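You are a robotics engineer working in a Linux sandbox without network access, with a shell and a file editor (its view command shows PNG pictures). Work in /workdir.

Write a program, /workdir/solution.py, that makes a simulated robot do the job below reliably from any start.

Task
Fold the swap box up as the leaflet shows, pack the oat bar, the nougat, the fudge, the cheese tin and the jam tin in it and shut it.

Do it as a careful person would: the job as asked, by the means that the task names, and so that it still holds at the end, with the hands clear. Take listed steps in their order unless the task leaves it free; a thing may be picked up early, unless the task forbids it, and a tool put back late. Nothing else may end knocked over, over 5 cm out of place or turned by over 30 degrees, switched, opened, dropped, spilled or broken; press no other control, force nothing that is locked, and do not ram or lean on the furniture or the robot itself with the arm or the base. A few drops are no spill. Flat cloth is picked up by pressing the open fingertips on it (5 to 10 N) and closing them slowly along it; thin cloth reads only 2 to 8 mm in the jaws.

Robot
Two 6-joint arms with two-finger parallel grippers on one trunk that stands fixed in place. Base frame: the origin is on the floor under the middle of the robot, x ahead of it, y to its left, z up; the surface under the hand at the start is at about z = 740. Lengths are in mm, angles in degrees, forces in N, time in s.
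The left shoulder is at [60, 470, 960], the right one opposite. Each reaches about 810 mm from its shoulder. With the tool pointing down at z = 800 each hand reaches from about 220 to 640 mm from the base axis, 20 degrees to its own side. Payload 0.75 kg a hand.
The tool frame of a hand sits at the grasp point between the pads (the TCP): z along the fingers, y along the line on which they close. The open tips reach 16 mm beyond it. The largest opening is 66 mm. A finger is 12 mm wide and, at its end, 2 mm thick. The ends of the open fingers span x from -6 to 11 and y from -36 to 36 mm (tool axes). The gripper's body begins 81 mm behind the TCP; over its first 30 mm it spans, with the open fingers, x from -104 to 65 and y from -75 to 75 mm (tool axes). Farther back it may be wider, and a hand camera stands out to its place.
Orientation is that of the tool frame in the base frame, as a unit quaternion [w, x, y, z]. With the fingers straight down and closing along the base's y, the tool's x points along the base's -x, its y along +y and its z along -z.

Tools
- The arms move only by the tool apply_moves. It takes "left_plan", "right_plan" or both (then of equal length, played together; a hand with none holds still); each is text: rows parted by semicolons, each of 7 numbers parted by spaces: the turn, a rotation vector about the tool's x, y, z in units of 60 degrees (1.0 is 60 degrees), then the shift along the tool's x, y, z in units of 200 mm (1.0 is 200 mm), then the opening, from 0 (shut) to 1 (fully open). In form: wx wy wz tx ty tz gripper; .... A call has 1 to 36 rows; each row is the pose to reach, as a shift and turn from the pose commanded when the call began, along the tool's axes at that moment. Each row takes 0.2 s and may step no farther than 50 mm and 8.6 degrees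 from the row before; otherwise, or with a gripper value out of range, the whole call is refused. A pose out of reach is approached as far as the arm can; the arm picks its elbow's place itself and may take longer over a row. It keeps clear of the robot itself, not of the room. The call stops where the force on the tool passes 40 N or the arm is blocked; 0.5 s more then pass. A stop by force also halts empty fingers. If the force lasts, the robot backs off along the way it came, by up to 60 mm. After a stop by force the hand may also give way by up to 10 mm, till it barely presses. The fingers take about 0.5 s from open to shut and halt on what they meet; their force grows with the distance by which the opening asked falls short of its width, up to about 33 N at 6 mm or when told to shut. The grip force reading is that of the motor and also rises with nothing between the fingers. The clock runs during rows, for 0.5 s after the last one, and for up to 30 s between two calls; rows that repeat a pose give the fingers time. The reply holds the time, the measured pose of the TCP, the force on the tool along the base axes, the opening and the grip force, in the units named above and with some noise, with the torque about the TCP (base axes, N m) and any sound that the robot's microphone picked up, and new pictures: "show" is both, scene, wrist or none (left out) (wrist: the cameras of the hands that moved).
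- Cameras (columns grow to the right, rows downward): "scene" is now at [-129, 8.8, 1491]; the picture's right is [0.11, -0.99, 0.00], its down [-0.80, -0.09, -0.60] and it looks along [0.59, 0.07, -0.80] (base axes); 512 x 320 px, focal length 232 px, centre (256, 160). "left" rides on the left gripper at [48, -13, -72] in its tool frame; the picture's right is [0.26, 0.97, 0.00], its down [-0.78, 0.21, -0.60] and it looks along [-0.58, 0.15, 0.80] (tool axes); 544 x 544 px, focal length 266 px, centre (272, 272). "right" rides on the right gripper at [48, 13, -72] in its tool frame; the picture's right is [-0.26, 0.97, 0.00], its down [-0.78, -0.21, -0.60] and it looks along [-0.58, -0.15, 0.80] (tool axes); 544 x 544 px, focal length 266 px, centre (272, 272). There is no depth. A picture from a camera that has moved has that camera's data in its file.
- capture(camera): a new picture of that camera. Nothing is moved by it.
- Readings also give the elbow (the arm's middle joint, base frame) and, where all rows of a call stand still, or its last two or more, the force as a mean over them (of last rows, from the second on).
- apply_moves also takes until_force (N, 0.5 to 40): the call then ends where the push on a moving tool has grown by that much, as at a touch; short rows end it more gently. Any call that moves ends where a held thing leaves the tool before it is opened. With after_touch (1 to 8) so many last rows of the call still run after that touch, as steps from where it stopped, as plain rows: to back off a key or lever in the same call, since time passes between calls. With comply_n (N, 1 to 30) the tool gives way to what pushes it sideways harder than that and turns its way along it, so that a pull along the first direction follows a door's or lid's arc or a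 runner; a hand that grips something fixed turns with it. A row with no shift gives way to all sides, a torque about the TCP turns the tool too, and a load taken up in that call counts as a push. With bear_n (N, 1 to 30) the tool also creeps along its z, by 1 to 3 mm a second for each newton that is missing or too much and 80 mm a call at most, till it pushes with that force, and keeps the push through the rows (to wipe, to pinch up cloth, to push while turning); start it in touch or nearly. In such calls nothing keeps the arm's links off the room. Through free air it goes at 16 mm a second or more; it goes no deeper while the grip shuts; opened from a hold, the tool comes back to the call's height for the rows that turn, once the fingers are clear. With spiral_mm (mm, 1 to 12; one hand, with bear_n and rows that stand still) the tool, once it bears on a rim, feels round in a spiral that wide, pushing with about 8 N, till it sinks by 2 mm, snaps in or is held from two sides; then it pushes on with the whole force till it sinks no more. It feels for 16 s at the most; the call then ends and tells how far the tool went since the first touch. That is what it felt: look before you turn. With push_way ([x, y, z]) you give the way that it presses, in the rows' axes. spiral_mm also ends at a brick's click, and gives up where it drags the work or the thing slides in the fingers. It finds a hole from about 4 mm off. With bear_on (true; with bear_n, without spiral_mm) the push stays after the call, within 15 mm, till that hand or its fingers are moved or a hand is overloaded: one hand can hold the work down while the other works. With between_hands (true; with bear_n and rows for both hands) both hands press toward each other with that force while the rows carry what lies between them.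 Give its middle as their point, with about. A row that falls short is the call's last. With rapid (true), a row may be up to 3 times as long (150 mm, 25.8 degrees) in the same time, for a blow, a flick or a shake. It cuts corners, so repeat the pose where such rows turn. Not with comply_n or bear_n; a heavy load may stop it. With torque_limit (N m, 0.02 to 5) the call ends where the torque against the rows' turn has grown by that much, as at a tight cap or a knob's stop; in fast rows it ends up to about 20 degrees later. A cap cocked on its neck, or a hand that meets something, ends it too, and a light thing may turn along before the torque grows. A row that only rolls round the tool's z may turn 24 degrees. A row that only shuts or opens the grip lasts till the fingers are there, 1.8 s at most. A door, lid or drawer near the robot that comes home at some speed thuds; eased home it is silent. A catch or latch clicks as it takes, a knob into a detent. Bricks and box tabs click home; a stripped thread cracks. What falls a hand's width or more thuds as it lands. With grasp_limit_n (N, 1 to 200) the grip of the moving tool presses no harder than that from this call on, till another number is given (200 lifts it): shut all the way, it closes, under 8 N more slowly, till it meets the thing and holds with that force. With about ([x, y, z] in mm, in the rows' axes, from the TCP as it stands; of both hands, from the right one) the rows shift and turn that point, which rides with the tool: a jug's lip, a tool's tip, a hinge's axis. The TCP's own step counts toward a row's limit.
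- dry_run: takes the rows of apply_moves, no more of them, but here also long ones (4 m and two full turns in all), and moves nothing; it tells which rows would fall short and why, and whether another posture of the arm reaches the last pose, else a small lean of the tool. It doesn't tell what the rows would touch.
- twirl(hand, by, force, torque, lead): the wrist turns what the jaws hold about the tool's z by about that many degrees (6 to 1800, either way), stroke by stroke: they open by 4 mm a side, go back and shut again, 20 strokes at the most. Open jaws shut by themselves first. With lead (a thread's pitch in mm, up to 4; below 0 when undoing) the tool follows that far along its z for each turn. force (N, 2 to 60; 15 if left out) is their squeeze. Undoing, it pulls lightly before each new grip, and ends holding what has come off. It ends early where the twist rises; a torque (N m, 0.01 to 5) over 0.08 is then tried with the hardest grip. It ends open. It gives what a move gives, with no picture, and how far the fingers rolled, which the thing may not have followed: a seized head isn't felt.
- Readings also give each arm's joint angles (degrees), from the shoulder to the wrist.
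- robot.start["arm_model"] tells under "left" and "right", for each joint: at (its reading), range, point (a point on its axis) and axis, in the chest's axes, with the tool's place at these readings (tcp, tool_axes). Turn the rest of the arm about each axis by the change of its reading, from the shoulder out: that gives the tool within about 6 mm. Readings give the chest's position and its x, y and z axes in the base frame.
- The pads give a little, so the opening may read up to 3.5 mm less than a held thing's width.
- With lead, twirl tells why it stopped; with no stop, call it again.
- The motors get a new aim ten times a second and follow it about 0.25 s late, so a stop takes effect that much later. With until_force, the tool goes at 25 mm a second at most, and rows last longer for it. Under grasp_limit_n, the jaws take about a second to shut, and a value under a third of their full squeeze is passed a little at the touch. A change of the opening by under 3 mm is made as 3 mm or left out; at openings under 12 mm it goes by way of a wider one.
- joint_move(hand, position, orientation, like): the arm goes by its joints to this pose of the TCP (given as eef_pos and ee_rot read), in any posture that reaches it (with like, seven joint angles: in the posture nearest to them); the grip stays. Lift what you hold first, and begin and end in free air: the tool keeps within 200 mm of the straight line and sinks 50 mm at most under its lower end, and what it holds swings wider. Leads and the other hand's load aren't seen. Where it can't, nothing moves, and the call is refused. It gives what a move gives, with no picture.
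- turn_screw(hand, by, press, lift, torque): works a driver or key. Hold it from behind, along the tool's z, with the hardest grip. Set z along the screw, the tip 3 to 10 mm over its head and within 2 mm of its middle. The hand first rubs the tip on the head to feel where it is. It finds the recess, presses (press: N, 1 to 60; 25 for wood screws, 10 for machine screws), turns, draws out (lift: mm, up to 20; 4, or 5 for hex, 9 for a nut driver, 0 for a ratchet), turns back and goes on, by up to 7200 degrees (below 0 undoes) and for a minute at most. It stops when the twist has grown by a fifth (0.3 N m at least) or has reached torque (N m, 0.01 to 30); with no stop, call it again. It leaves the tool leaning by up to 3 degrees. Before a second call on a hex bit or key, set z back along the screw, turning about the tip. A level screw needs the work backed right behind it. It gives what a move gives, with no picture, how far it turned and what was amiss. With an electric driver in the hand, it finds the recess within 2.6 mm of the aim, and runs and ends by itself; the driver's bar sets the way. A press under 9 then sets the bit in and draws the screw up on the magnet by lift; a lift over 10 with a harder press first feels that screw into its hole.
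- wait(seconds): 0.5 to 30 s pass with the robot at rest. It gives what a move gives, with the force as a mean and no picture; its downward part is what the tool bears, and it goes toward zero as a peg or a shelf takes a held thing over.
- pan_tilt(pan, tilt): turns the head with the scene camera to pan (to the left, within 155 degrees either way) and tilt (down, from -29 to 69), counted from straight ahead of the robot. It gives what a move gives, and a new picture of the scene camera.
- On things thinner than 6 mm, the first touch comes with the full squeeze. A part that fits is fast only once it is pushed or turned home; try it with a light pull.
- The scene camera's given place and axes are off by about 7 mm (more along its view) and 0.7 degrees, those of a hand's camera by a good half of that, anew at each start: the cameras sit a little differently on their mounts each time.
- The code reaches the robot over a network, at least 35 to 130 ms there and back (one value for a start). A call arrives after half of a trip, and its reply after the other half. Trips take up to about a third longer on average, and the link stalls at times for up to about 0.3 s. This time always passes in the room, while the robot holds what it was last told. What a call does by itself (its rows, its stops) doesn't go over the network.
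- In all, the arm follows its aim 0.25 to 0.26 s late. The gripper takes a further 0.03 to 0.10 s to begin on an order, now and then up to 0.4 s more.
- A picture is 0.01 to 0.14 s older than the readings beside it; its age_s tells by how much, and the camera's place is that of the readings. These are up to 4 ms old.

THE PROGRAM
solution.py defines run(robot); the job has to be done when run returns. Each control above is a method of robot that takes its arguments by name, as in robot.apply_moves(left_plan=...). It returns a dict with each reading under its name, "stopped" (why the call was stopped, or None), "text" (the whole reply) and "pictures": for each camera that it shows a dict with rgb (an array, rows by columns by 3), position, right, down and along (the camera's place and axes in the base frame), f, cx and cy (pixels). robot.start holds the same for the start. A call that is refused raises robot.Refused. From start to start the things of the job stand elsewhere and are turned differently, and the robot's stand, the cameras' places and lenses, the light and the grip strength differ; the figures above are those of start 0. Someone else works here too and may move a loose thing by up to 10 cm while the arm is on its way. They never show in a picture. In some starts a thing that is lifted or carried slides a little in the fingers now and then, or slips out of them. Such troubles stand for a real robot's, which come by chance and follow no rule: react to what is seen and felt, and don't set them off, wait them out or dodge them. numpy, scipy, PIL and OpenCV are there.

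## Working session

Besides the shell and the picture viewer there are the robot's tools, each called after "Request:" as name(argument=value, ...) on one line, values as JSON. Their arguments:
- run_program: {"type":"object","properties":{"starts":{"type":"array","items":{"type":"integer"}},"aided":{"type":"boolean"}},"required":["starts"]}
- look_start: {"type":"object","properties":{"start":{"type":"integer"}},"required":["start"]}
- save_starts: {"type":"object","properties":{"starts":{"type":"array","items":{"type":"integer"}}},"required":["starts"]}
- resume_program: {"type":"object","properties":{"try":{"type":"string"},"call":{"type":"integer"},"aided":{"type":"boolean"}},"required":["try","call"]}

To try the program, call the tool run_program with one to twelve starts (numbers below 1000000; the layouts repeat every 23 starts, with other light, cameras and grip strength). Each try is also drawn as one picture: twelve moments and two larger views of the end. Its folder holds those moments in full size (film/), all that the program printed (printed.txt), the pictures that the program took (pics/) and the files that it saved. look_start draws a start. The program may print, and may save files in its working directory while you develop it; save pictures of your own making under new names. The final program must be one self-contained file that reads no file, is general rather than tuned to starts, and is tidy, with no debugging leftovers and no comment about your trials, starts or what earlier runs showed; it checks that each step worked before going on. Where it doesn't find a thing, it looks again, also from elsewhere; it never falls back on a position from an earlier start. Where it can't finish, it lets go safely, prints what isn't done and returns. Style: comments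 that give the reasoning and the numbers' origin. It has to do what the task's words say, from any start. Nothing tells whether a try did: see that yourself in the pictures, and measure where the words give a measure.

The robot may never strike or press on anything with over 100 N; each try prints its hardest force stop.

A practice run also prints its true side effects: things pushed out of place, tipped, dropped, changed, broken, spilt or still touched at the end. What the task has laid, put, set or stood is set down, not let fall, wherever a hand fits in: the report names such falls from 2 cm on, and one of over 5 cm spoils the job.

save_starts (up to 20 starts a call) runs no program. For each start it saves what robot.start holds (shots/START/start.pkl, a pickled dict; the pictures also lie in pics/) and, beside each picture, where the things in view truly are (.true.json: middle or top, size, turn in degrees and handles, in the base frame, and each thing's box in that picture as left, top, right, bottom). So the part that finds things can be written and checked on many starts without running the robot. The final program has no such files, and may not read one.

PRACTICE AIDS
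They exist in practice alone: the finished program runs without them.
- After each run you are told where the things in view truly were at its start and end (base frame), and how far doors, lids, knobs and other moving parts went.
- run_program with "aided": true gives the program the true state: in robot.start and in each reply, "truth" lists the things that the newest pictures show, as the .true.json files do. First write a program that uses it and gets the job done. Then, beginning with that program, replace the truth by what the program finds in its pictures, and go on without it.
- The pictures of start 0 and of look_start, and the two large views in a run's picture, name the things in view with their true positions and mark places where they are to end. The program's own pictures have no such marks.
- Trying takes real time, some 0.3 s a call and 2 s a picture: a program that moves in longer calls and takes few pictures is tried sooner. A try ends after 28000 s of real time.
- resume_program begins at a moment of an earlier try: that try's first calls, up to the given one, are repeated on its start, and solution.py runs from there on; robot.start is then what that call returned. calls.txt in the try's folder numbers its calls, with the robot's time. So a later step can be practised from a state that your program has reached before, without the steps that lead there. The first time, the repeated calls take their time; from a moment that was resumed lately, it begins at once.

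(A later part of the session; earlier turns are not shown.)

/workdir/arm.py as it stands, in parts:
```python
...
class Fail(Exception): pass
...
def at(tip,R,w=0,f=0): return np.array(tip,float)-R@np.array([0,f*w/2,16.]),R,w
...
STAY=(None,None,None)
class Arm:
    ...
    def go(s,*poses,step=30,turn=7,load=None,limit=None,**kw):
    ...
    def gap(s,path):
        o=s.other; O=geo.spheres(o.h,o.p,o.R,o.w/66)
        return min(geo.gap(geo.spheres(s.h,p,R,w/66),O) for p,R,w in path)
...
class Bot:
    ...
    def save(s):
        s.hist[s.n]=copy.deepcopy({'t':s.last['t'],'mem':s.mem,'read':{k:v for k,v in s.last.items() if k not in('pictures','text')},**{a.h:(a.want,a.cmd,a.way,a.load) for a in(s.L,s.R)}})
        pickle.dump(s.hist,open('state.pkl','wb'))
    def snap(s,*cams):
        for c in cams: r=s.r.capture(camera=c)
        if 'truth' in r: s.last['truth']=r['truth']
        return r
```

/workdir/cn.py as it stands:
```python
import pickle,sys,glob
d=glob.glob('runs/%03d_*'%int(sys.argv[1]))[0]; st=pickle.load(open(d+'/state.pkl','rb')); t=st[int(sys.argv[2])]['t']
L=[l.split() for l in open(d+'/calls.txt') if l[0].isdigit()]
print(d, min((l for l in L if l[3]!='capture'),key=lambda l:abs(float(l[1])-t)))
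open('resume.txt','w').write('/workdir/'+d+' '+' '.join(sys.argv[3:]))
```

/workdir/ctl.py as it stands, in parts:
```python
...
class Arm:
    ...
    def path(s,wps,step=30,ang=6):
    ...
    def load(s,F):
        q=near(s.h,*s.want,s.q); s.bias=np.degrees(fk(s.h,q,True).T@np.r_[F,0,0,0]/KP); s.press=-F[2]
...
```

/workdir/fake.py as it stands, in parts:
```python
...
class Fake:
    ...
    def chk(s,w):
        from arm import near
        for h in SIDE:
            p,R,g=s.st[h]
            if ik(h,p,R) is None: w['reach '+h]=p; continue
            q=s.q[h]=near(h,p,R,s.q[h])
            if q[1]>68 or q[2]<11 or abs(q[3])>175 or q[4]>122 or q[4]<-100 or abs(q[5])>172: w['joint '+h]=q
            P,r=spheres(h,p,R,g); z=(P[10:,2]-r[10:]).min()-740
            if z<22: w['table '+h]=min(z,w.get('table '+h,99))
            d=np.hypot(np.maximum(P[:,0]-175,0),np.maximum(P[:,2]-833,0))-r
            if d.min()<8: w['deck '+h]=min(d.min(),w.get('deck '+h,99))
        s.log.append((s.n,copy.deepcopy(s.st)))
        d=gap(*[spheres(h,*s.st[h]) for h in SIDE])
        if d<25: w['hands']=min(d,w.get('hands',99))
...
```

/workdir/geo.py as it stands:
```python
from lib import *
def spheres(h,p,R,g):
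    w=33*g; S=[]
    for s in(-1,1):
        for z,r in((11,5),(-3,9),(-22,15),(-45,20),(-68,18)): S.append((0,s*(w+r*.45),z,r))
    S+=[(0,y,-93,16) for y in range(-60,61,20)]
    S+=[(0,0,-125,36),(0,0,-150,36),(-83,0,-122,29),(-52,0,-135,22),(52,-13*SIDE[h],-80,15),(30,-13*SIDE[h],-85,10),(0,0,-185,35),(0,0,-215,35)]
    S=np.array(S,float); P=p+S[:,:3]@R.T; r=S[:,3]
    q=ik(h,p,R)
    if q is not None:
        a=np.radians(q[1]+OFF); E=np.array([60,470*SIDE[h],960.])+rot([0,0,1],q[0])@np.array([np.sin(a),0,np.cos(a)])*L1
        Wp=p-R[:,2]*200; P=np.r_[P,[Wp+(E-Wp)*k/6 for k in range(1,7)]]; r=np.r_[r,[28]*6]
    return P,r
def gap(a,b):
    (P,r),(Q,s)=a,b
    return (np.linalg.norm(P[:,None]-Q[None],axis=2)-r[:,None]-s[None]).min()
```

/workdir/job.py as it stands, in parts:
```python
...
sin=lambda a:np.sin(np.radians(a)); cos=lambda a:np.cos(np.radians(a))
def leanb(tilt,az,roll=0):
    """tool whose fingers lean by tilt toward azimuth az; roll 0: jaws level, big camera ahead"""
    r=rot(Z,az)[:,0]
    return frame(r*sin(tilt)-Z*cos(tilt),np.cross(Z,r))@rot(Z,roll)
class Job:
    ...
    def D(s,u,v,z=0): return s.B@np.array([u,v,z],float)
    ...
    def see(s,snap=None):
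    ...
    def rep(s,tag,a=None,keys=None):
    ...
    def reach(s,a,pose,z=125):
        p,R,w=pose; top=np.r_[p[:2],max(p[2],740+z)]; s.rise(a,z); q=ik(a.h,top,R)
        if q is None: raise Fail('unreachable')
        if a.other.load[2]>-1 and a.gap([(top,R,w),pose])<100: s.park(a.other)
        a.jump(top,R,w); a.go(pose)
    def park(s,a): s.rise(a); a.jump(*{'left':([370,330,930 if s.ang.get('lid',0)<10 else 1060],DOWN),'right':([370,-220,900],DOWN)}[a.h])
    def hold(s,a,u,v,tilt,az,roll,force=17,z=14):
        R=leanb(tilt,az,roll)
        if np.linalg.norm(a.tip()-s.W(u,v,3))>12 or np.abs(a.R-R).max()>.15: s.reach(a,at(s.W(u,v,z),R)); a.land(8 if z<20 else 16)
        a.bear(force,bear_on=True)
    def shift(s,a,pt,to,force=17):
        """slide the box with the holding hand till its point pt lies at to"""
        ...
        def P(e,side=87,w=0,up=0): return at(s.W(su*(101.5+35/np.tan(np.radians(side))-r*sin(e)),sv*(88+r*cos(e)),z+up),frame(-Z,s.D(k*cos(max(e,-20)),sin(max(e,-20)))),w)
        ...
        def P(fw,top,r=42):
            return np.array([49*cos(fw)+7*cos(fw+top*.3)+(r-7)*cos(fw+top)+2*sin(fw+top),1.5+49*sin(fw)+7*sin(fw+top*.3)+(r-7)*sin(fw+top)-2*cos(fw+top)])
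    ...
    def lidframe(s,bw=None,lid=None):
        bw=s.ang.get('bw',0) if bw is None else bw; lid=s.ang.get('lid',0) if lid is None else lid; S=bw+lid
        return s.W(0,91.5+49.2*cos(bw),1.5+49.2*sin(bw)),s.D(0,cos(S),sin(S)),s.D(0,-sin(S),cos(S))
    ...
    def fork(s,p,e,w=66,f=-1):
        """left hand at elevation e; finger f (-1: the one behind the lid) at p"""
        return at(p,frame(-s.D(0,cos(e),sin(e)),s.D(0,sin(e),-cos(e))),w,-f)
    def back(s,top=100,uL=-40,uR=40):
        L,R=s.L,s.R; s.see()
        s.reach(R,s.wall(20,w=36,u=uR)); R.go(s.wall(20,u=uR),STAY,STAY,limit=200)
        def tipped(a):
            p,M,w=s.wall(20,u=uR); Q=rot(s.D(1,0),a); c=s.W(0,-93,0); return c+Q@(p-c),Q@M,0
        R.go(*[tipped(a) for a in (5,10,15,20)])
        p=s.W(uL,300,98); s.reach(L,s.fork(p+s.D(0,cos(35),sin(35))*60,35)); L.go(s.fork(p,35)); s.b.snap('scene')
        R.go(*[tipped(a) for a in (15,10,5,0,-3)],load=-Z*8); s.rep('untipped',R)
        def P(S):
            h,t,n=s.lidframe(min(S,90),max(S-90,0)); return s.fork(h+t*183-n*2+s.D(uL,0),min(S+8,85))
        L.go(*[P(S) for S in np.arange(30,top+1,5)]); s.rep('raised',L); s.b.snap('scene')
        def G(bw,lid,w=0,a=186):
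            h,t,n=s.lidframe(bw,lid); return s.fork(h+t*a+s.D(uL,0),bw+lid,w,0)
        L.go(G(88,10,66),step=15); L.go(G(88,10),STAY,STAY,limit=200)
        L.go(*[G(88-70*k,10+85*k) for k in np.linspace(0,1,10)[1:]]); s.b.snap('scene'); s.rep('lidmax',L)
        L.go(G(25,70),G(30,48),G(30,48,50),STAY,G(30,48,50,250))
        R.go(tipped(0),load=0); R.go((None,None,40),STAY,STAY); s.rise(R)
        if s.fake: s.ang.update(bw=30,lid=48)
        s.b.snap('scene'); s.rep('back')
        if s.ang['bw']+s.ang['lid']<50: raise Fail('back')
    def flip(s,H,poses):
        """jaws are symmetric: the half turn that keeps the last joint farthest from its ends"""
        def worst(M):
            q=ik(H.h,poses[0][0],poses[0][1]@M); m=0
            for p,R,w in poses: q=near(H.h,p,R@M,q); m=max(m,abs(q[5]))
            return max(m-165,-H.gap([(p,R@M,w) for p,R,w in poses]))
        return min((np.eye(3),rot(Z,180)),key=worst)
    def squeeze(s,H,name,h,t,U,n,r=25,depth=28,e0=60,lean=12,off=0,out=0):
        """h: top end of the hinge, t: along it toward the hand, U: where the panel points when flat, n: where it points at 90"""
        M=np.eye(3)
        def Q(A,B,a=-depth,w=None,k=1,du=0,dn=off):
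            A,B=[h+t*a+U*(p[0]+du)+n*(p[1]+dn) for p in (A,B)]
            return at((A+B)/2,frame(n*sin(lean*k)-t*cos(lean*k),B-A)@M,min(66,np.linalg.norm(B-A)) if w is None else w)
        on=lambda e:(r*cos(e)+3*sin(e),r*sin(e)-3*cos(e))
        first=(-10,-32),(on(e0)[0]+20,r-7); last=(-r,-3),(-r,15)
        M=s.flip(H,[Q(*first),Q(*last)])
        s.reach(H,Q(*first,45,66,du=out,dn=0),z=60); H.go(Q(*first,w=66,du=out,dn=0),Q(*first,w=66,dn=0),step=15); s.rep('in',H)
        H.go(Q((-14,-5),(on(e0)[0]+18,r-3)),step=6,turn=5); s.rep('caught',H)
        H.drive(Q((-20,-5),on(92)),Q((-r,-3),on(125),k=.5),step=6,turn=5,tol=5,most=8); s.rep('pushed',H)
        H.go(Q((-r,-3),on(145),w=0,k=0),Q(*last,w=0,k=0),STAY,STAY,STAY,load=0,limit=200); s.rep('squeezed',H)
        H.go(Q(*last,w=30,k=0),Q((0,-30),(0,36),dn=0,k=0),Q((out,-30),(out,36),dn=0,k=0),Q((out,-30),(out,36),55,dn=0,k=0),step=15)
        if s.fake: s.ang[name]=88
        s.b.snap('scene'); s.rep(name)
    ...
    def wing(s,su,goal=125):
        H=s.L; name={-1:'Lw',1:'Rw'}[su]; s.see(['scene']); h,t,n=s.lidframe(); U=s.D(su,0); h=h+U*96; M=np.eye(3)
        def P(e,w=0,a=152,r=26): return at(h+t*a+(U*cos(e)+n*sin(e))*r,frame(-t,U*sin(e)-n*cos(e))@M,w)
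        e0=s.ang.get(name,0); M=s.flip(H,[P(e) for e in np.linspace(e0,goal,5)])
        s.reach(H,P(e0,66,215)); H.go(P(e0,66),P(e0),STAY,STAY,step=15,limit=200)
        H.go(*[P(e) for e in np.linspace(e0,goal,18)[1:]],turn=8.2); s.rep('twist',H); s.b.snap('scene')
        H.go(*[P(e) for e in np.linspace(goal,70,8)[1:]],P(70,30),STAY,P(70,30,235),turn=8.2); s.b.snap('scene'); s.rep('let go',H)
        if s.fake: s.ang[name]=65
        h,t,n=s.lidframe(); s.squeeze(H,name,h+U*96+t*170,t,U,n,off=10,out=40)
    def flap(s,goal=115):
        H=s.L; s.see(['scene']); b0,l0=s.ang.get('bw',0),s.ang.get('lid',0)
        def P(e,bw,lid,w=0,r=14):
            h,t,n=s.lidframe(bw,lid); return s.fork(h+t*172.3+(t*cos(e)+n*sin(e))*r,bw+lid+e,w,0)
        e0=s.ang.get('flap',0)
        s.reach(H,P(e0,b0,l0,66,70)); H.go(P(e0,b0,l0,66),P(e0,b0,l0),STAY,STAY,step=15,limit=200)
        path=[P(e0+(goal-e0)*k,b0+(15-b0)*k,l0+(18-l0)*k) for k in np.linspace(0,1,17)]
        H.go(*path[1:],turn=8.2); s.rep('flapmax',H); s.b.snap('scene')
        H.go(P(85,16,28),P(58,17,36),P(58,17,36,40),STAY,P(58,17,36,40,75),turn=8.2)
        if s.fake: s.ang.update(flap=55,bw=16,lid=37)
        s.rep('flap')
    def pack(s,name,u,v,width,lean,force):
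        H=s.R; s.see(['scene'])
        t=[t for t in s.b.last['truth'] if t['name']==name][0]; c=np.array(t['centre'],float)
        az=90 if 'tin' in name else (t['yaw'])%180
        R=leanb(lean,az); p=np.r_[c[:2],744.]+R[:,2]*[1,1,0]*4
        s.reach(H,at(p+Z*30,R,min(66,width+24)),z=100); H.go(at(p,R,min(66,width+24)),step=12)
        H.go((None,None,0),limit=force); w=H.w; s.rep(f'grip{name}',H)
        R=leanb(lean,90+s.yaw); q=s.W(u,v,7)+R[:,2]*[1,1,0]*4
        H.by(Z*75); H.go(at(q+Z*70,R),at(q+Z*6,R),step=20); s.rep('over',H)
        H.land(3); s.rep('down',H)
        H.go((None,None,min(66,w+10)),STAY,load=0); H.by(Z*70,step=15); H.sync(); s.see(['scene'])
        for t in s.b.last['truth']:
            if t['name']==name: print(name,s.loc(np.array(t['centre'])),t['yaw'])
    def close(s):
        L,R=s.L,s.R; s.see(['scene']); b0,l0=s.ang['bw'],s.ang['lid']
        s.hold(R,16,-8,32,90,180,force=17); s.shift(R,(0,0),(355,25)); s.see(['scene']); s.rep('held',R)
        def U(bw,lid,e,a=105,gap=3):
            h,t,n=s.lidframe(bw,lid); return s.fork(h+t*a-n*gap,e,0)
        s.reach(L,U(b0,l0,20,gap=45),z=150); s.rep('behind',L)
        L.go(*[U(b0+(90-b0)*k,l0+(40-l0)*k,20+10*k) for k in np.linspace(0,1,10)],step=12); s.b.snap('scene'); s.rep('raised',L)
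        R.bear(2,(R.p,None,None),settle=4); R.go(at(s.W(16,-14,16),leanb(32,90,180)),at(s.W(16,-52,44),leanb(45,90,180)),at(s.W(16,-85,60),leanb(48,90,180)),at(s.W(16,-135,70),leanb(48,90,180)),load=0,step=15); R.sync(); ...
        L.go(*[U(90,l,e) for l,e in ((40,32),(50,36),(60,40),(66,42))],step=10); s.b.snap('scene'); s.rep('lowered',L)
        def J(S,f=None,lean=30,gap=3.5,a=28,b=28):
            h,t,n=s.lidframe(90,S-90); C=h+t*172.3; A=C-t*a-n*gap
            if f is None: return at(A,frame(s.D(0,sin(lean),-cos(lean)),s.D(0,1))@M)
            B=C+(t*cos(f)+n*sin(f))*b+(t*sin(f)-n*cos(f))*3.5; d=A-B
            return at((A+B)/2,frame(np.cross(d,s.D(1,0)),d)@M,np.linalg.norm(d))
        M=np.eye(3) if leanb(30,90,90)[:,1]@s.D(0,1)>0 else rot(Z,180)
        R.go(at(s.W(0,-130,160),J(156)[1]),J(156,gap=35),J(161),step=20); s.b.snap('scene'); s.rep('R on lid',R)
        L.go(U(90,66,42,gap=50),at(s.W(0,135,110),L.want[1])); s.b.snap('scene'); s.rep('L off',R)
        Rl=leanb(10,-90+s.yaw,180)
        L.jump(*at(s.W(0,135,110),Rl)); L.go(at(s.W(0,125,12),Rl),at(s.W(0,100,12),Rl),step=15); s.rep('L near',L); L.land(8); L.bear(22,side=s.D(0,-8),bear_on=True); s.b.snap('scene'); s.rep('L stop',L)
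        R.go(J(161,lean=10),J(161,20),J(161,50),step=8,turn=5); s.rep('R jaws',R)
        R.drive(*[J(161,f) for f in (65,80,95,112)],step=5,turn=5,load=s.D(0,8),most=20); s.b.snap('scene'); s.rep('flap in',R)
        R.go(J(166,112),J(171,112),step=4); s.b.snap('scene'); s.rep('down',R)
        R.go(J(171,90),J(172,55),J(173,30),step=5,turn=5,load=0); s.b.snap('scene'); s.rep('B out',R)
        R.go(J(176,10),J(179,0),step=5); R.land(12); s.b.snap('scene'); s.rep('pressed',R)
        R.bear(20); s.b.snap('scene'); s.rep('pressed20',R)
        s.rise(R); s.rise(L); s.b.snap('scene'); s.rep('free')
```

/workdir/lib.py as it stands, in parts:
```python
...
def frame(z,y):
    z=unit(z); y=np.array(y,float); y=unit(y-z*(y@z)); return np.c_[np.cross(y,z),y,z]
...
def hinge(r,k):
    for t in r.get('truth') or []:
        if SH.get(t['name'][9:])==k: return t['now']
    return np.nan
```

```bash
cd /workdir; python3 - <<'E'
import pickle
from lib import *
st=pickle.load(open('runs/064_start0/state.pkl','rb'))
for k in list(range(369,384))+[386,391,395,400,406,411,417,420,421,423,427,435,448]:
    if k in st:
        r=st[k]['read']; T={t['name']:t for t in r.get('truth',[])}
        print(k,np.round(r['left_eef_pos']),np.round(r['right_eef_pos']),[(n,hinge(r,n)) for n in('bw','lid')],T.get('swap box',{}).get('centre'),T.get('swap box',{}).get('yaw'),T.get('cheese tin',{}).get('tilt'))
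E
cd runs/064_start0; python3 - <<'E'
from PIL import Image
import glob
fs=sorted(glob.glob('pics/*scene.png'))[-12:]
print(fs)
W=Image.new('RGB',(1200,660))
for i,f in enumerate(fs[::2]): W.paste(Image.open(f).crop((180,80,380,245)).resize((400,330),Image.LANCZOS),((i%3)*400,(i//3)*330))
W.save('/tmp/m.png')
E
```

```text
369 [386. 288. 980.] [371. 119. 761.] [('bw', 13.8), ('lid', 38.1)] [370.0, 80.0, 741.0] -4.0 0
370 [ 367.  332. 1060.] [371. 119. 761.] [('bw', 13.8), ('lid', 38.1)] [370.0, 80.0, 741.0] -4.0 0
371 [ 367.  332. 1060.] [371. 119. 761.] [('bw', 13.8), ('lid', 38.1)] [370.0, 80.0, 741.0] -4.0 0
372 [ 366.  332. 1060.] [371. 119. 761.] [('bw', 13.8), ('lid', 38.1)] [370.0, 80.0, 741.0] -4.0 0
373 [ 366.  332. 1060.] [349.  71. 762.] [('bw', 12.6), ('lid', 30.3)] [350.0, 34.0, 741.0] -5.0 0
374 [ 366.  332. 1060.] [346.  65. 761.] [('bw', 12.4), ('lid', 30.0)] [347.0, 28.0, 741.0] -5.0 0
375 [ 366.  332. 1060.] [345.  62. 761.] [('bw', 12.1), ('lid', 29.6)] [345.0, 25.0, 741.0] -5.0 0
376 [ 366.  332. 1060.] [349.  68. 761.] [('bw', 11.9), ('lid', 29.3)] [349.0, 31.0, 741.0] -5.0 0
377 [ 366.  332. 1060.] [348.  66. 762.] [('bw', 11.7), ('lid', 29.2)] [348.0, 29.0, 741.0] -5.0 0
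378 [ 366.  332. 1060.] [351.  71. 762.] [('bw', 11.2), ('lid', 28.9)] [351.0, 34.0, 741.0] -5.0 0
379 [ 366.  332. 1060.] [348.  66. 782.] [('bw', 11.2), ('lid', 29.1)] [351.0, 32.0, 741.0] -5.0 0
380 [ 366.  332. 1061.] [348.  64. 864.] [('bw', 11.2), ('lid', 29.1)] [351.0, 32.0, 741.0] -5.0 0
381 [ 365.  333. 1061.] [ 369. -221.  897.] [('bw', 11.2), ('lid', 29.1)] [351.0, 32.0, 741.0] -5.0 0
382 [ 365.  333. 1061.] [ 308. -231.  838.] [('bw', nan), ('lid', 29.1)] [351.0, 32.0, 741.0] -5.0 0
383 [ 365.  333. 1061.] [ 310. -230.  791.] [('bw', nan), ('lid', 29.1)] [351.0, 32.0, 741.0] -5.0 0
386 [ 365.  333. 1061.] [ 305. -235.  832.] [('bw', nan), ('lid', 29.1)] [351.0, 32.0, 741.0] -5.0 0
391 [ 365.  333. 1062.] [292.  62. 836.] [('bw', 11.3), ('lid', nan)] [344.0, 31.0, 741.0] -6.0 0
395 [ 365.  333. 1062.] [ 394. -220.  758.] [('bw', nan), ('lid', 29.2)] [344.0, 31.0, 741.0] -6.0 0
400 [ 365.  333. 1062.] [330.  60. 762.] [('bw', 11.3), ('lid', 29.3)] [346.0, 32.0, 741.0] -6.0 0
406 [ 365.  333. 1062.] [ 455. -253.  757.] [('bw', nan), ('lid', 29.3)] [346.0, 32.0, 741.0] -6.0 0
411 [ 364.  333. 1063.] [402.  59. 762.] [('bw', 11.3), ('lid', nan)] [352.0, 33.0, 741.0] -4.0 0
417 [ 365.  333. 1063.] [ 253. -351.  763.] [('bw', nan), ('lid', 29.4)] [352.0, 33.0, 741.0] -4.0 0
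420 [ 364.  333. 1063.] [300. -12. 774.] [('bw', 11.3), ('lid', nan)] [352.0, 33.0, 741.0] -4.0 21
421 [ 364.  333. 1063.] [300. -12. 774.] [('bw', 11.3), ('lid', nan)] [352.0, 33.0, 741.0] -4.0 21
423 [ 364.  333. 1063.] [301. -11. 848.] [('bw', 11.3), ('lid', nan)] [352.0, 33.0, 741.0] -4.0 21
427 [ 364.  333. 1063.] [ 474. -330.  757.] [('bw', nan), ('lid', 29.4)] [352.0, 33.0, 741.0] -4.0 21
435 [ 364.  333. 1063.] [ 367. -219.  898.] [('bw', nan), ('lid', 29.5)] [353.0, 33.0, 741.0] -4.0 21
448 [ 364.  333. 1063.] [364.  12. 757.] [('bw', 11.3), ('lid', 29.5)] [353.0, 33.0, 741.0] -4.0 21
['pics/460_scene.png', 'pics/471_scene.png', 'pics/472_scene.png', 'pics/483_scene.png', 'pics/484_scene.png', 'pics/496_scene.png', 'pics/497_scene.png', 'pics/509_scene.png', 'pics/510_scene.png', 'pics/521_scene.png', 'pics/524_scene.png', 'pics/545_scene.png']
```

View /tmp/m.png

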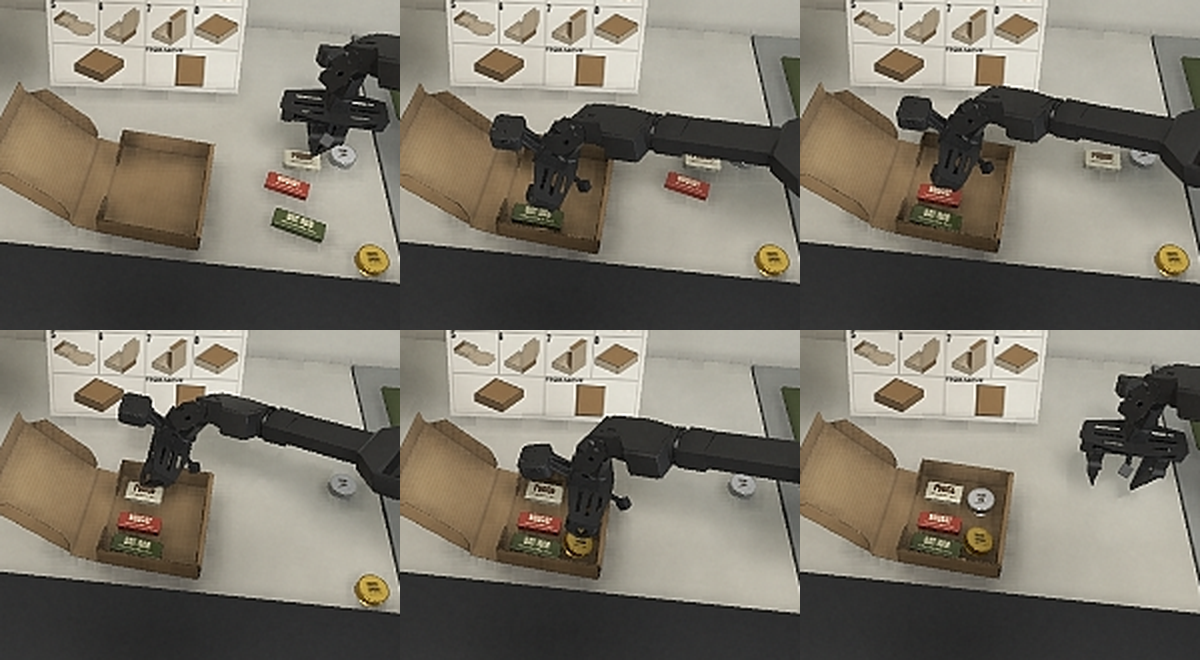

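```bash
cd /workdir
python3 - <<'E'
s=open('/workdir/job.py').read()
s=s.replace("""s.hold(R,16,-8,32,90,180,force=17); s.shift(R,(0,0),(355,25)); s.see(['scene']); s.rep('held',R)""","s.hold(R,16,-8,32,90,180,force=17); s.rep('held',R)")
s=s.replace("""h,t,n=s.lidframe(bw,lid); return s.fork(h+t*a-n*gap,e,0)
        s.reach(L,U(b0,l0,20,gap=45),z=150); s.rep('behind',L)
""","""h,t,n=s.lidframe(bw,lid); return at(h+t*a-n*gap,leanb(90-e,s.yaw-90))
        p=U(b0,l0,22,gap=12); s.reach(L,(p[0]+s.D(0,85,20),*p[1:]),z=190); L.go((p[0]+s.D(0,50),None,None),p); s.rep('behind',L)
""").replace("20+10*k) for k","22+10*k) for k").replace("Rl=leanb(10,-90+s.yaw,180)","Rl=leanb(10,-90+s.yaw,180)")
open('/workdir/job.py','w').write(s)
E
python3 fake.py 0 | tail -4; python3 cn.py 64 435 18
```

```text
  WARN left body near lid -8 at L near
  WARN left body near lid -8 at L stop
== 19 @ 103
calls 103 t 191.49999999999815
runs/064_start0 ['462', '818.7', 's', 'apply_moves']
```

Request:
resume_program(try="064_start0", call=462, aided=true)

```text
start 0: the program ran to its end; ended at 903 s after 48 calls; force stops 0; side effects: swap box lid is still touched; picture: runs/065_start0/film.png
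truly, at the start (base frame, mm): swap box middle [438.0, 59.0, 741.0], turned 7.0 degrees; oat bar middle [308.0, -228.0, 749.0], turned -107.0 degrees; swap box inside top [438.0, 61.0, 743.0], turned 7.0 degrees; nougat middle [391.0, -214.0, 749.0], turned -106.0 degrees; fudge middle [455.0, -247.0, 748.0], turned -93.0 degrees; cheese tin middle [252.0, -349.0, 749.0], turned -81.0 degrees; jam tin middle [475.0, -328.0, 749.0], turned -88.0 degrees; swap box left side middle [313.0, 44.0, 741.0], turned to 0.0 degrees (shut 90.0, open 0.0); swap box left front ear middle [327.0, -73.0, 741.0], turned to -0.0 degrees (shut 90.0, open 0.0); swap box front wall middle [452.0, -56.0, 741.0], turned to -0.0 degrees (shut 90.0, open 0.0); swap box wall top middle [455.0, -84.0, 741.0], turned to -0.0 degrees (shut 90.0, open 0.0); swap box left back ear middle [299.0, 159.0, 741.0], turned to 0.0 degrees (shut 90.0, open 0.0); swap box inner wall middle [459.0, -111.0, 741.0], turned to 0.0 degrees (shut 90.0, open 0.0); swap box back wall middle [424.0, 175.0, 741.0], turned to -0.0 degrees (shut 90.0, open 0.0); swap box right side middle [563.0, 74.0, 741.0], turned to 0.0 degrees (shut 90.0, open 0.0); swap box right front ear middle [577.0, -42.0, 741.0], turned to -0.0 degrees (shut 90.0, open 0.0)
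truly, at the end (base frame, mm): swap box middle [341.0, -134.0, 741.0], turned -18.0 degrees; oat bar middle [279.0, -93.0, 752.0], turned -116.0 degrees; swap box inside top [342.0, -132.0, 743.0], turned -18.0 degrees; nougat middle [337.0, -98.0, 752.0], turned -109.0 degrees; fudge middle [404.0, -123.0, 751.0], turned -109.0 degrees; cheese tin middle [280.0, -169.0, 752.0], turned -90.0 degrees; jam tin middle [385.0, -185.0, 752.0], turned -100.0 degrees; swap box lid middle [378.0, -22.0, 859.0], turned to 57.3 degrees (shut 90.0, open 0.0); swap box wall top middle [314.0, -218.0, 790.0], turned to 94.3 degrees (shut 90.0, open 0.0); swap box front wall middle [312.0, -221.0, 766.0], turned to 89.4 degrees (shut 90.0, open 0.0); swap box inner wall middle [315.0, -214.0, 766.0], turned to 84.9 degrees (shut 90.0, open 0.0); swap box right lid wing middle [463.0, -70.0, 860.0], turned to 92.5 degrees (shut 90.0, open 0.0); swap box lid flap middle [369.0, -49.0, 954.0], turned to 54.1 degrees (shut 90.0, open 0.0); swap box left lid wing middle [280.0, -10.0, 860.0], turned to 91.3 degrees (shut 90.0, open 0.0); swap box back wall middle [375.0, -29.0, 757.0], turned to 40.2 degrees (shut 90.0, open 0.0); swap box right back ear middle [439.0, -73.0, 766.0], turned to 90.8 degrees (shut 90.0, open 0.0)
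truly, parts that move: swap box left side turns from 90 (shut) to 0 (open) degrees: 0 at the start, 0 to 89.8 on the way, 89.7 at the end; swap box left front ear turns from 90 (shut) to 0 (open) degrees: -0 at the start, -0 to -0 on the way, -0 at the end; swap box front wall turns from 90 (shut) to 0 (open) degrees: -0 at the start, -0 to 89.4 on the way, 89.4 at the end; swap box wall top turns from 90 (shut) to 0 (open) degrees: -0 at the start, -0 to 94.3 on the way, 94.3 at the end; swap box left back ear turns from 90 (shut) to 0 (open) degrees: 0 at the start, 0 to 116.6 on the way, 93.8 at the end; swap box inner wall turns from 90 (shut) to 0 (open) degrees: 0 at the start, 0 to 84.9 on the way, 84.9 at the end; swap box back wall turns from 90 (shut) to 0 (open) degrees: -0 at the start, -0 to 63 on the way, 40.2 at the end; swap box right side turns from 90 (shut) to 0 (open) degrees: 0 at the start, 0 to 90.5 on the way, 89.7 at the end
#440 held e[-8  5  0] F[-1 -1 20] w0 box 353,33,-4 
#443 behind e[ 2 -4  4] F[ 5  1 -5] w0 box 353,33,-4 
#444 raised e[31 16 15] F[-12  19  15] w0 box 368,20,-9 bw=59 lid=64 Lbe=108
#446 R out e[22  1 11] F[-3  4  5] w0 box 359,9,-8 bw=62 lid=62 Lbe=116
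#447 lowered e[26  6 17] F[-5  7 10] w0 box 359,-61,-13 
#448 R on lid e[1 0 1] F[2 1 3] w0 box 359,-62,-13 
#449 L off e[ 1 -1  0] F[1 1 3] w0 box 352,-91,-16 bw=27 lid=46
  WARN left body near lid -3 at L near
#451 L near e[8 5 1] F[-12  10   3] w0 box 345,-124,-17 bw=44 lid=68 Lbe=94
  WARN left body near lid -3 at L stop
#454 L stop e[6 4 0] F[-5 15 24] w0 box 344,-125,-17 lid=72
#455 R jaws e[-2  0  0] F[ 3  8 -2] w53 box 344,-125,-17 
#457 flap in e[-1  1  1] F[-1  2  1] w38 box 344,-125,-17 
#458 down e[-1  2  2] F[1 2 4] w38 box 344,-125,-17 
#459 B out e[-1  0 -1] F[-4 -7  2] w54 box 340,-134,-18 lid=65
#463 pressed e[-1 -3  0] F[-1 -2  9] w57 box 341,-134,-18 
#464 pressed20 e[-1 -2  0] F[-1 -4 24] w56 box 341,-134,-18 
#470 free  box 341,-134,-18 bw=40 lid=57
== 19 @ 470
```

```bash
cd /workdir
python3 - <<'E'
s=open('/workdir/job.py').read()
a=s.index("        def G(bw,lid,w=0,a=186):"); b=s.index("        R.go(tipped(0),load=0)")
s=s[:a]+"        L.go(*[P(S) for S in np.arange(top,24,-8)]); p=L.want; L.go((p[0]+s.D(0,8,-12),None,None),(p[0]+s.D(0,75,15),None,None))\n"+s[b:]
s=s.replace("if s.fake: s.ang.update(bw=30,lid=48)","if s.fake: s.ang.update(bw=26,lid=0)").replace("        if s.ang['bw']+s.ang['lid']<50: raise Fail('back')\n","")
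s=s.replace("""            return max(m-165,-H.gap([(p,R@M,w) for p,R,w in poses]))
""","""            low=min((P[10:,2]-r[10:]).min() for P,r in [geo.spheres(H.h,p,R@M,w/66) for p,R,w in poses])-740
            return max(m-165,-H.gap([(p,R@M,w) for p,R,w in poses]),50-low)
""")
s=s.replace("b0+(15-b0)*k,l0+(18-l0)*k)","b0+(24-b0)*k,l0+(3-l0)*k)").replace("H.go(P(85,16,28),P(58,17,36),P(58,17,36,40),STAY,P(58,17,36,40,75),turn=8.2)","H.go(P(85,25,2),P(58,26,0),P(58,26,0,40),STAY,P(58,26,0,40,75),turn=8.2)").replace("flap=55,bw=16,lid=37","flap=55,bw=24,lid=0")
s=s.replace("""p=U(b0,l0,22,gap=12); s.reach(L,(p[0]+s.D(0,85,20),*p[1:]),z=190); L.go((p[0]+s.D(0,50),None,None),p); s.rep('behind',L)
        L.go(*[U(b0+(90-b0)*k,l0+(40-l0)*k,22+10*k) for k in np.linspace(0,1,10)],step=12)""","""p=U(b0,l0,22,152,12); s.reach(L,(p[0]+s.D(0,55,15),*p[1:]),z=170); L.go(p); s.rep('behind',L)
        L.go(*[U(b0+(90-b0)*k,l0+(8-l0)*k,22+4*k,152-45*k) for k in np.linspace(0,1,10)],step=12); s.b.snap('scene'); s.rep('bw up',L)
        L.go(*[U(90,l,26+l/6) for l in (16,24,32,38)],step=12)""")
s=s.replace("s.hold(R,16,-8,32,90,180,force=17)","s.hold(R,0,-10,32,90,180,force=17)").replace("s.W(16,-14,16)","s.W(0,-14,16)").replace("s.W(16,-52,44)","s.W(0,-52,44)").replace("s.W(16,-85,60)","s.W(0,-85,60)").replace("s.W(16,-135,70)","s.W(0,-135,70)")
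s=s.replace("""H.go(at(q+Z*70,R),at(q+Z*6,R),step=20)""","""back=s.D(0,-12*(v>0)); H.go(at(q+back+Z*70,R),at(q+back+Z*10,R),at(q+Z*6,R),step=20)""").replace("q=s.W(u,v,7)+R[:,2]*[1,1,0]*4","q=s.W(u,v,7)+R[:,2]*[1,1,0]*6").replace("min(66,w+10)","min(66,w+8)")
open('/workdir/job.py','w').write(s)
s=open('fake.py').read()
s=s.replace("            d=np.hypot(np.maximum(P[:,0]-175","            z=(P[:,2]-r+999*(P[:,1]+r<400)).min()-740\n            if z<55: w['parts '+h]=min(z,w.get('parts '+h,99))\n            d=np.hypot(np.maximum(P[:,0]-175")
open('fake.py','w').write(s)
E
cat > solution.py <<'E'
import sys,os; sys.path.insert(0,'/workdir')
from job import *
def run(robot):
    j=Job(robot); L,R=j.L,j.R
    if j.fake: j.O=np.array([364,77,740.]); j.B=np.eye(3); j.ang.update(Ls=90,Rs=90,Lfe=90,Rfe=90,Lbe=90,Rbe=90,fw=90,wt=90,iw=90)
    H3=(R,0,45,32,75,0)
    def s13(): j.hold(*H3); j.shift(R,(0,0),(350,30)); j.back()
    def s14(): j.hold(*H3,force=22,z=14); j.wing(1)
    def s15(): j.hold(*H3,force=22); j.wing(-1)
    def s16(): j.flap()
    def s17(): j.park(L); j.park(R)
    def s18():
        for a in [('oat bar',-54,33,34,20,5),('nougat',52,36,32,28,5),('fudge',0,44,40,25,5),('cheese tin',-45,-45,52,0,10),('jam tin',45,-45,52,8,10)]: j.pack(*a)
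        j.park(R)
    def s19(): j.close()
    for k,f in enumerate([s13,s14,s15,s16,s17,s18,s19],13):
        if j.m.get('done',0)>=k: continue
        f()
        j.m['done']=k; j.b.save(); print('==',k,'@',j.b.n)
E
python3 fake.py 0; grep -h "==" runs/055_start0/printed.txt runs/054_start0/printed.txt
```

```text
== 13 @ 29
WARN LIMIT 39 left [  13.2   44.6   93.7  -71.3   87.9 -172.5]
WARN LIMIT 40 left [  13.2   44.6   93.7  -71.3   87.9 -172.5]
WARN LIMIT 41 left [   9.6   45.8   95.3  -73.9   84.8 -170.6]
  WARN call 42 {'parts left': np.float64(41.0)}
WARN LIMIT 42 left [   3.5   38.5  108.3  -79.8   79.7 -182.9]
  WARN call 43 {'parts left': np.float64(54.0), 'joint left': array([   3.,   39.,  109.,  -80.,   79., -182.])}
WARN LIMIT 43 left [   3.5   37.8  110.1  -80.    79.5 -171.9]
  WARN call 44 {'joint left': array([   3.,   39.,  110.,  -80.,   79., -176.])}
== 14 @ 46
  WARN call 60 {'deck left': np.float64(0.0)}
  WARN call 61 {'deck left': np.float64(2.0)}
  WARN call 62 {'deck left': np.float64(-15.0), 'parts left': np.float64(48.0)}
== 15 @ 66
== 16 @ 71
== 17 @ 76
  WARN call 109 {'deck right': np.float64(7.0)}
  WARN call 110 {'deck right': np.float64(7.0)}
== 18 @ 128
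  WARN call 136 {'parts left': np.float64(44.0)}
== 19 @ 164
calls 164 t 317.99999999999307
== 13 @ 330
== 14 @ 346
== 15 @ 358
== 16 @ 363
== 12 @ 311
```

```bash
cd /workdir; cat > /tmp/t.py <<'E'
import sys; sys.path.insert(0,'/workdir')
from job import *
def tab(x0,y0,S,su):
    O=np.array([x0,y0,740.]); t=np.array([0,cos(S),sin(S)]); n=np.array([0,-sin(S),cos(S)]); U=np.array([su,0,0.]); h=O+[0,91.5,1.5]+t*219+U*96
    for lean in (12,0):
      for M in (np.eye(3),rot(Z,180)):
        def Q(A,B,a=-28,k=1,du=0,dn=10):
            A,B=[h+t*a+U*(p[0]+du)+n*(p[1]+dn) for p in (A,B)]
            return at((A+B)/2,frame(n*sin(lean*k)-t*cos(lean*k),B-A)@M,min(66,np.linalg.norm(B-A)))
        on=lambda e:(25*cos(e)+3*sin(e),25*sin(e)-3*cos(e))
        P=[Q((-10,-32),(35,18),du=40,dn=0),Q((-14,-5),(33,22)),Q((-25,-3),on(125),k=.5),Q((-25,-3),(-25,15),k=0),Q((40,-30),(40,36),55,k=0,dn=0)]
        o=[]
        for p,R,w in P:
            C,r=geo.spheres('left',p,R,w/66); d=(np.hypot(np.maximum(C[:,0]-175,0),np.maximum(C[:,2]-833,0))-r).min()
            o.append(f"{ik('left',p,R)[5]:.0f}/{(C[10:,2]-r[10:]).min()-740:.0f}/{d:.0f}")
        print(x0,y0,S,su,lean,o)
for su in (1,-1): tab(385,30,26,su)
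tab(385,70,26,1)
E
python3 /tmp/t.py; cd runs/053_start0; ls film; python3 -c "
from PIL import Image
a=Image.open('/workdir/start0/pics/000_left.png'); print(a.size)
Image.open('/workdir/shots/0/pics/000_scene.png').crop((0,90,220,220)).resize((1100,650),Image.LANCZOS).save('/tmp/m.png')"
```

```text
385 30 26 1 12 ['-175/44/265', '172/60/247', '-154/74/204', '-129/77/180', '-140/102/250']
385 30 26 1 12 ['5/29/265', '-8/36/247', '26/74/244', '51/77/222', '40/102/291']
385 30 26 1 0 ['180/66/280', '165/83/249', '-158/87/209', '-129/77/180', '-140/102/250']
385 30 26 1 0 ['-0/61/280', '-15/69/249', '22/87/244', '51/77/222', '40/102/291']
385 30 26 -1 12 ['-39/29/-29', '-34/36/35', '-77/74/33', '-110/77/58', '-107/102/57']
385 30 26 -1 12 ['141/46/-1', '146/72/53', '103/74/71', '70/77/91', '73/102/57']
385 30 26 -1 0 ['-49/61/-29', '-45/69/34', '-82/87/40', '-110/77/58', '-107/102/57']
385 30 26 -1 0 ['131/71/0', '135/94/54', '98/87/75', '70/77/91', '73/102/57']
385 70 26 1 12 ['-175/44/263', '172/60/247', '-154/74/204', '-128/77/180', '-139/102/250']
385 70 26 1 12 ['5/29/263', '-8/36/247', '26/74/244', '52/77/222', '41/102/289']
385 70 26 1 0 ['-179/66/279', '166/83/249', '-157/87/209', '-128/77/180', '-139/102/250']
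385 70 26 1 0 ['1/61/279', '-14/69/249', '23/87/244', '52/77/222', '41/102/289']
00_519s.png
01_548s.png
02_548s.png
03_577s.png
04_586s.png
05_586s.png
06_592s.png
07_592s.png
08_626s.png
09_626s.png
10_626s.png
11_636s.png
(544, 544)
```

View /workdir/runs/065_start0/film/00_819s.png

```text
The path /workdir/runs/065_start0/film/00_819s.png does not exist. Please provide a valid path.
```

```bash
cd /workdir; sed -i 's/t,U,n,off=10,out=40)/t,U,n,off=10,out=24,lean=3)/' job.py; sed -i 's/(350,30)); j.back/(400,30)); j.back/; s/def s17(): j.park(L); j.park(R)/def s17(): j.park(L); j.shift(R,(0,0),(345,25)); j.park(R)/' solution.py; python3 - <<'E'
s=open('/workdir/job.py').read()
s=s.replace("return max(m-165,-H.gap","deck=min((np.hypot(np.maximum(P[:,0]-175,0),np.maximum(P[:,2]-833,0))-r).min() for P,r in [geo.spheres(H.h,p,R@M,w/66) for p,R,w in poses])\n            return max(m-160,15-deck,-H.gap").replace("M=s.flip(H,[Q(*first),Q(*last)])","M=s.flip(H,[Q(*first,du=out),Q(*last)])")
open('/workdir/job.py','w').write(s)
E
python3 fake.py 0; python3 cn.py 55 311 12
```

```text
== 13 @ 29
  WARN call 42 {'parts left': np.float64(50.0)}
== 14 @ 47
== 15 @ 68
== 16 @ 73
== 17 @ 84
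  WARN call 117 {'deck right': np.float64(7.0)}
  WARN call 118 {'deck right': np.float64(7.0)}
== 18 @ 136
  WARN call 144 {'parts left': np.float64(44.0)}
== 19 @ 172
calls 172 t 321.5999999999929
runs/055_start0 ['315', '569.6', 's', 'apply_moves']
```

Request:
resume_program(try="055_start0", call=315, aided=true)

```text
start 0: the program ran to its end; ended at 940 s after 223 calls; force stops 0; side effects: none; picture: runs/066_start0/film.png
truly, at the start (base frame, mm): swap box middle [438.0, 59.0, 741.0], turned 7.0 degrees; oat bar middle [308.0, -228.0, 749.0], turned -107.0 degrees; swap box inside top [438.0, 61.0, 743.0], turned 7.0 degrees; nougat middle [391.0, -214.0, 749.0], turned -106.0 degrees; fudge middle [455.0, -247.0, 748.0], turned -93.0 degrees; cheese tin middle [252.0, -349.0, 749.0], turned -81.0 degrees; jam tin middle [475.0, -328.0, 749.0], turned -88.0 degrees; swap box left side middle [313.0, 44.0, 741.0], turned to 0.0 degrees (shut 90.0, open 0.0); swap box left front ear middle [327.0, -73.0, 741.0], turned to -0.0 degrees (shut 90.0, open 0.0); swap box front wall middle [452.0, -56.0, 741.0], turned to -0.0 degrees (shut 90.0, open 0.0); swap box wall top middle [455.0, -84.0, 741.0], turned to -0.0 degrees (shut 90.0, open 0.0); swap box left back ear middle [299.0, 159.0, 741.0], turned to 0.0 degrees (shut 90.0, open 0.0); swap box inner wall middle [459.0, -111.0, 741.0], turned to 0.0 degrees (shut 90.0, open 0.0); swap box back wall middle [424.0, 175.0, 741.0], turned to -0.0 degrees (shut 90.0, open 0.0); swap box right side middle [563.0, 74.0, 741.0], turned to 0.0 degrees (shut 90.0, open 0.0); swap box right front ear middle [577.0, -42.0, 741.0], turned to -0.0 degrees (shut 90.0, open 0.0)
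truly, at the end (base frame, mm): swap box middle [361.0, -20.0, 741.0], turned -3.0 degrees; swap box inside top [361.0, -18.0, 743.0], turned -3.0 degrees; swap box wall top middle [356.0, -108.0, 790.0], turned to 94.4 degrees (shut 90.0, open 0.0); swap box back wall middle [365.0, 72.0, 766.0], turned to 87.6 degrees (shut 90.0, open 0.0); swap box front wall middle [356.0, -112.0, 766.0], turned to 89.4 degrees (shut 90.0, open 0.0); swap box inner wall middle [357.0, -105.0, 766.0], turned to 84.8 degrees (shut 90.0, open 0.0); swap box lid flap middle [357.0, -100.0, 764.0], turned to 85.1 degrees (shut 90.0, open 0.0); swap box lid middle [361.0, -13.0, 787.0], turned to 94.6 degrees (shut 90.0, open 0.0); swap box right back ear middle [438.0, 65.0, 766.0], turned to 89.5 degrees (shut 90.0, open 0.0); swap box left back ear middle [291.0, 72.0, 766.0], turned to 89.4 degrees (shut 90.0, open 0.0); swap box left lid wing middle [264.0, -11.0, 768.0], turned to 91.5 degrees (shut 90.0, open 0.0); swap box left side middle [259.0, -15.0, 766.0], turned to 89.7 degrees (shut 90.0, open 0.0); swap box right lid wing middle [457.0, -20.0, 768.0], turned to 93.3 degrees (shut 90.0, open 0.0); swap box right side middle [462.0, -25.0, 766.0], turned to 90.4 degrees (shut 90.0, open 0.0); box leaflet middle [716.0, 95.0, 873.0], turned -87.0 degrees
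truly, parts that move: swap box left side turns from 90 (shut) to 0 (open) degrees: 0 at the start, 0 to 89.9 on the way, 89.7 at the end; swap box left front ear turns from 90 (shut) to 0 (open) degrees: -0 at the start, -0 to -0 on the way, -0 at the end; swap box front wall turns from 90 (shut) to 0 (open) degrees: -0 at the start, -0 to 90.1 on the way, 89.4 at the end; swap box wall top turns from 90 (shut) to 0 (open) degrees: -0 at the start, -0 to 95.1 on the way, 94.4 at the end; swap box left back ear turns from 90 (shut) to 0 (open) degrees: 0 at the start, 0 to 94.1 on the way, 89.4 at the end; swap box inner wall turns from 90 (shut) to 0 (open) degrees: 0 at the start, 0 to 86.3 on the way, 84.8 at the end; swap box back wall turns from 90 (shut) to 0 (open) degrees: -0 at the start, -0.2 to 90.6 on the way, 87.6 at the end; swap box right side turns from 90 (shut) to 0 (open) degrees: 0 at the start, 0 to 90.6 on the way, 90.4 at the end
[-2 -2  2] F[ 0  0 -6] w54 box 410,37,0 bw=36 lid=-0
#381 pushed e[-5 -1  1] F[-8  4  2] w29 box 412,36,-1 bw=33 Lw=105 flap=-7
#382 squeezed e[-7 -1  0] F[-7  2  2] w3 box 413,36,-2 bw=37 lid=-5 Lw=172
#383 Lw  box 413,36,-2 bw=30 lid=-2 Lw=92
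== 15 @ 383
#387 flapmax e[8 3 4] F[-6  9  4] w2 box 413,36,-2 bw=26 lid=1 flap=113
#388 flap  box 413,36,-2 flap=57
== 16 @ 388
#394 shifted e[1 6 0] F[-3 -5 21] w0 box 349,36,-4 bw=24 lid=-2
#400 shifted e[3 4 0] F[ 0  1 19] w0 box 348,31,-5 
== 17 @ 404
#408 gripoat bar e[ 1 -2 -1] F[-3 -3  3] w34 box 350,34,-5 
#410 over e[ 1 -4 -1] F[ -4 -11   2] w34 box 350,34,-5 
#412 down e[ 1 -4  0] F[-4 -9  7] w34 box 351,35,-5 
oat bar [-51.7  28.2  12. ] -95.0
#419 gripnougat e[-1  3  0] F[-3 -4  9] w32 box 352,36,-5 
#421 over e[-2  0 -2] F[ -8 -11   2] w32 box 352,36,-5 
#423 down e[-2  1  0] F[-3 -5  7] w32 box 353,37,-4 
nougat [51.2 34.  12. ] -96.0
#430 gripfudge e[2 4 1] F[-2 -2  2] w40 box 355,37,-4 
#432 over e[0 2 2] F[ -7 -12   2] w40 box 355,37,-4 
#434 down e[0 3 0] F[-3 -5  7] w40 box 355,37,-4 
fudge [ 1.7 43.7 11. ] -95.0
#441 gripcheese tin e[ 0 -2 -4] F[-4  0 14] w51 box 357,38,-4 
#443 over e[ 4 -3  1] F[1 1 3] w50 box 357,38,-4 
#445 down e[ 3 -5  0] F[-2 -5  6] w50 box 357,38,-4 
cheese tin [-43.  -49.2  12. ] -84.0
#452 gripjam tin e[-2 -1 -3] F[-7 -3 11] w51 box 358,38,-4 
#454 over e[-1  1 -2] F[1 1 2] w51 box 358,38,-4 
#456 down e[-2  0  0] F[0 2 6] w51 box 358,38,-4 
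jam tin [ 43.  -44.9  12. ] -91.0
== 18 @ 460
#465 held e[-2 -2  0] F[ 0 -2 18] w0 box 360,40,-4 
#468 behind e[ 4 -2 -2] F[3 1 3] w0 box 360,40,-4 
#469 bw up e[0 2 6] F[-4  4  2] w0 box 360,40,-4 bw=90 lid=7
#470 raised e[3 3 5] F[-5  5  4] w0 box 360,40,-4 lid=34
#472 R out e[2 1 5] F[-4  3  3] w0 box 359,2,-3 bw=85 lid=24
#473 lowered e[3 0 9] F[-6  5  4] w0 box 358,-14,-3 bw=90 lid=58
#474 R on lid e[-1 -1  4] F[1 2 4] w0 box 358,-14,-3 lid=68
#475 L off e[-1 -1  3] F[0 2 4] w0 box 358,-14,-3 
#477 L near e[5 1 0] F[-6  8  2] w0 box 358,-17,-3 
#480 L stop e[2 2 0] F[ 1  9 24] w0 box 358,-17,-3 
#481 R jaws e[-3 -1  2] F[ 6 10 -3] w54 box 358,-18,-3 
#485 flap in e[-2  0 -1] F[-2  0  2] w37 box 359,-18,-3 bw=89 lid=71 flap=106
#486 down e[1 0 0] F[-1 -1  5] w37 box 361,-17,-2 lid=79
#487 B out e[0 0 3] F[-5 -6  2] w56 box 360,-19,-3 bw=87 lid=84 flap=92
#490 pressed e[-2 -4  0] F[-1 -2 14] w55 box 360,-19,-2 lid=95 Lbe=89 flap=85
#491 pressed20 e[-2 -4  0] F[ 1  1 23] w55 box 360,-19,-2 
#497 free  box 361,-20,-3 
== 19 @ 497
```

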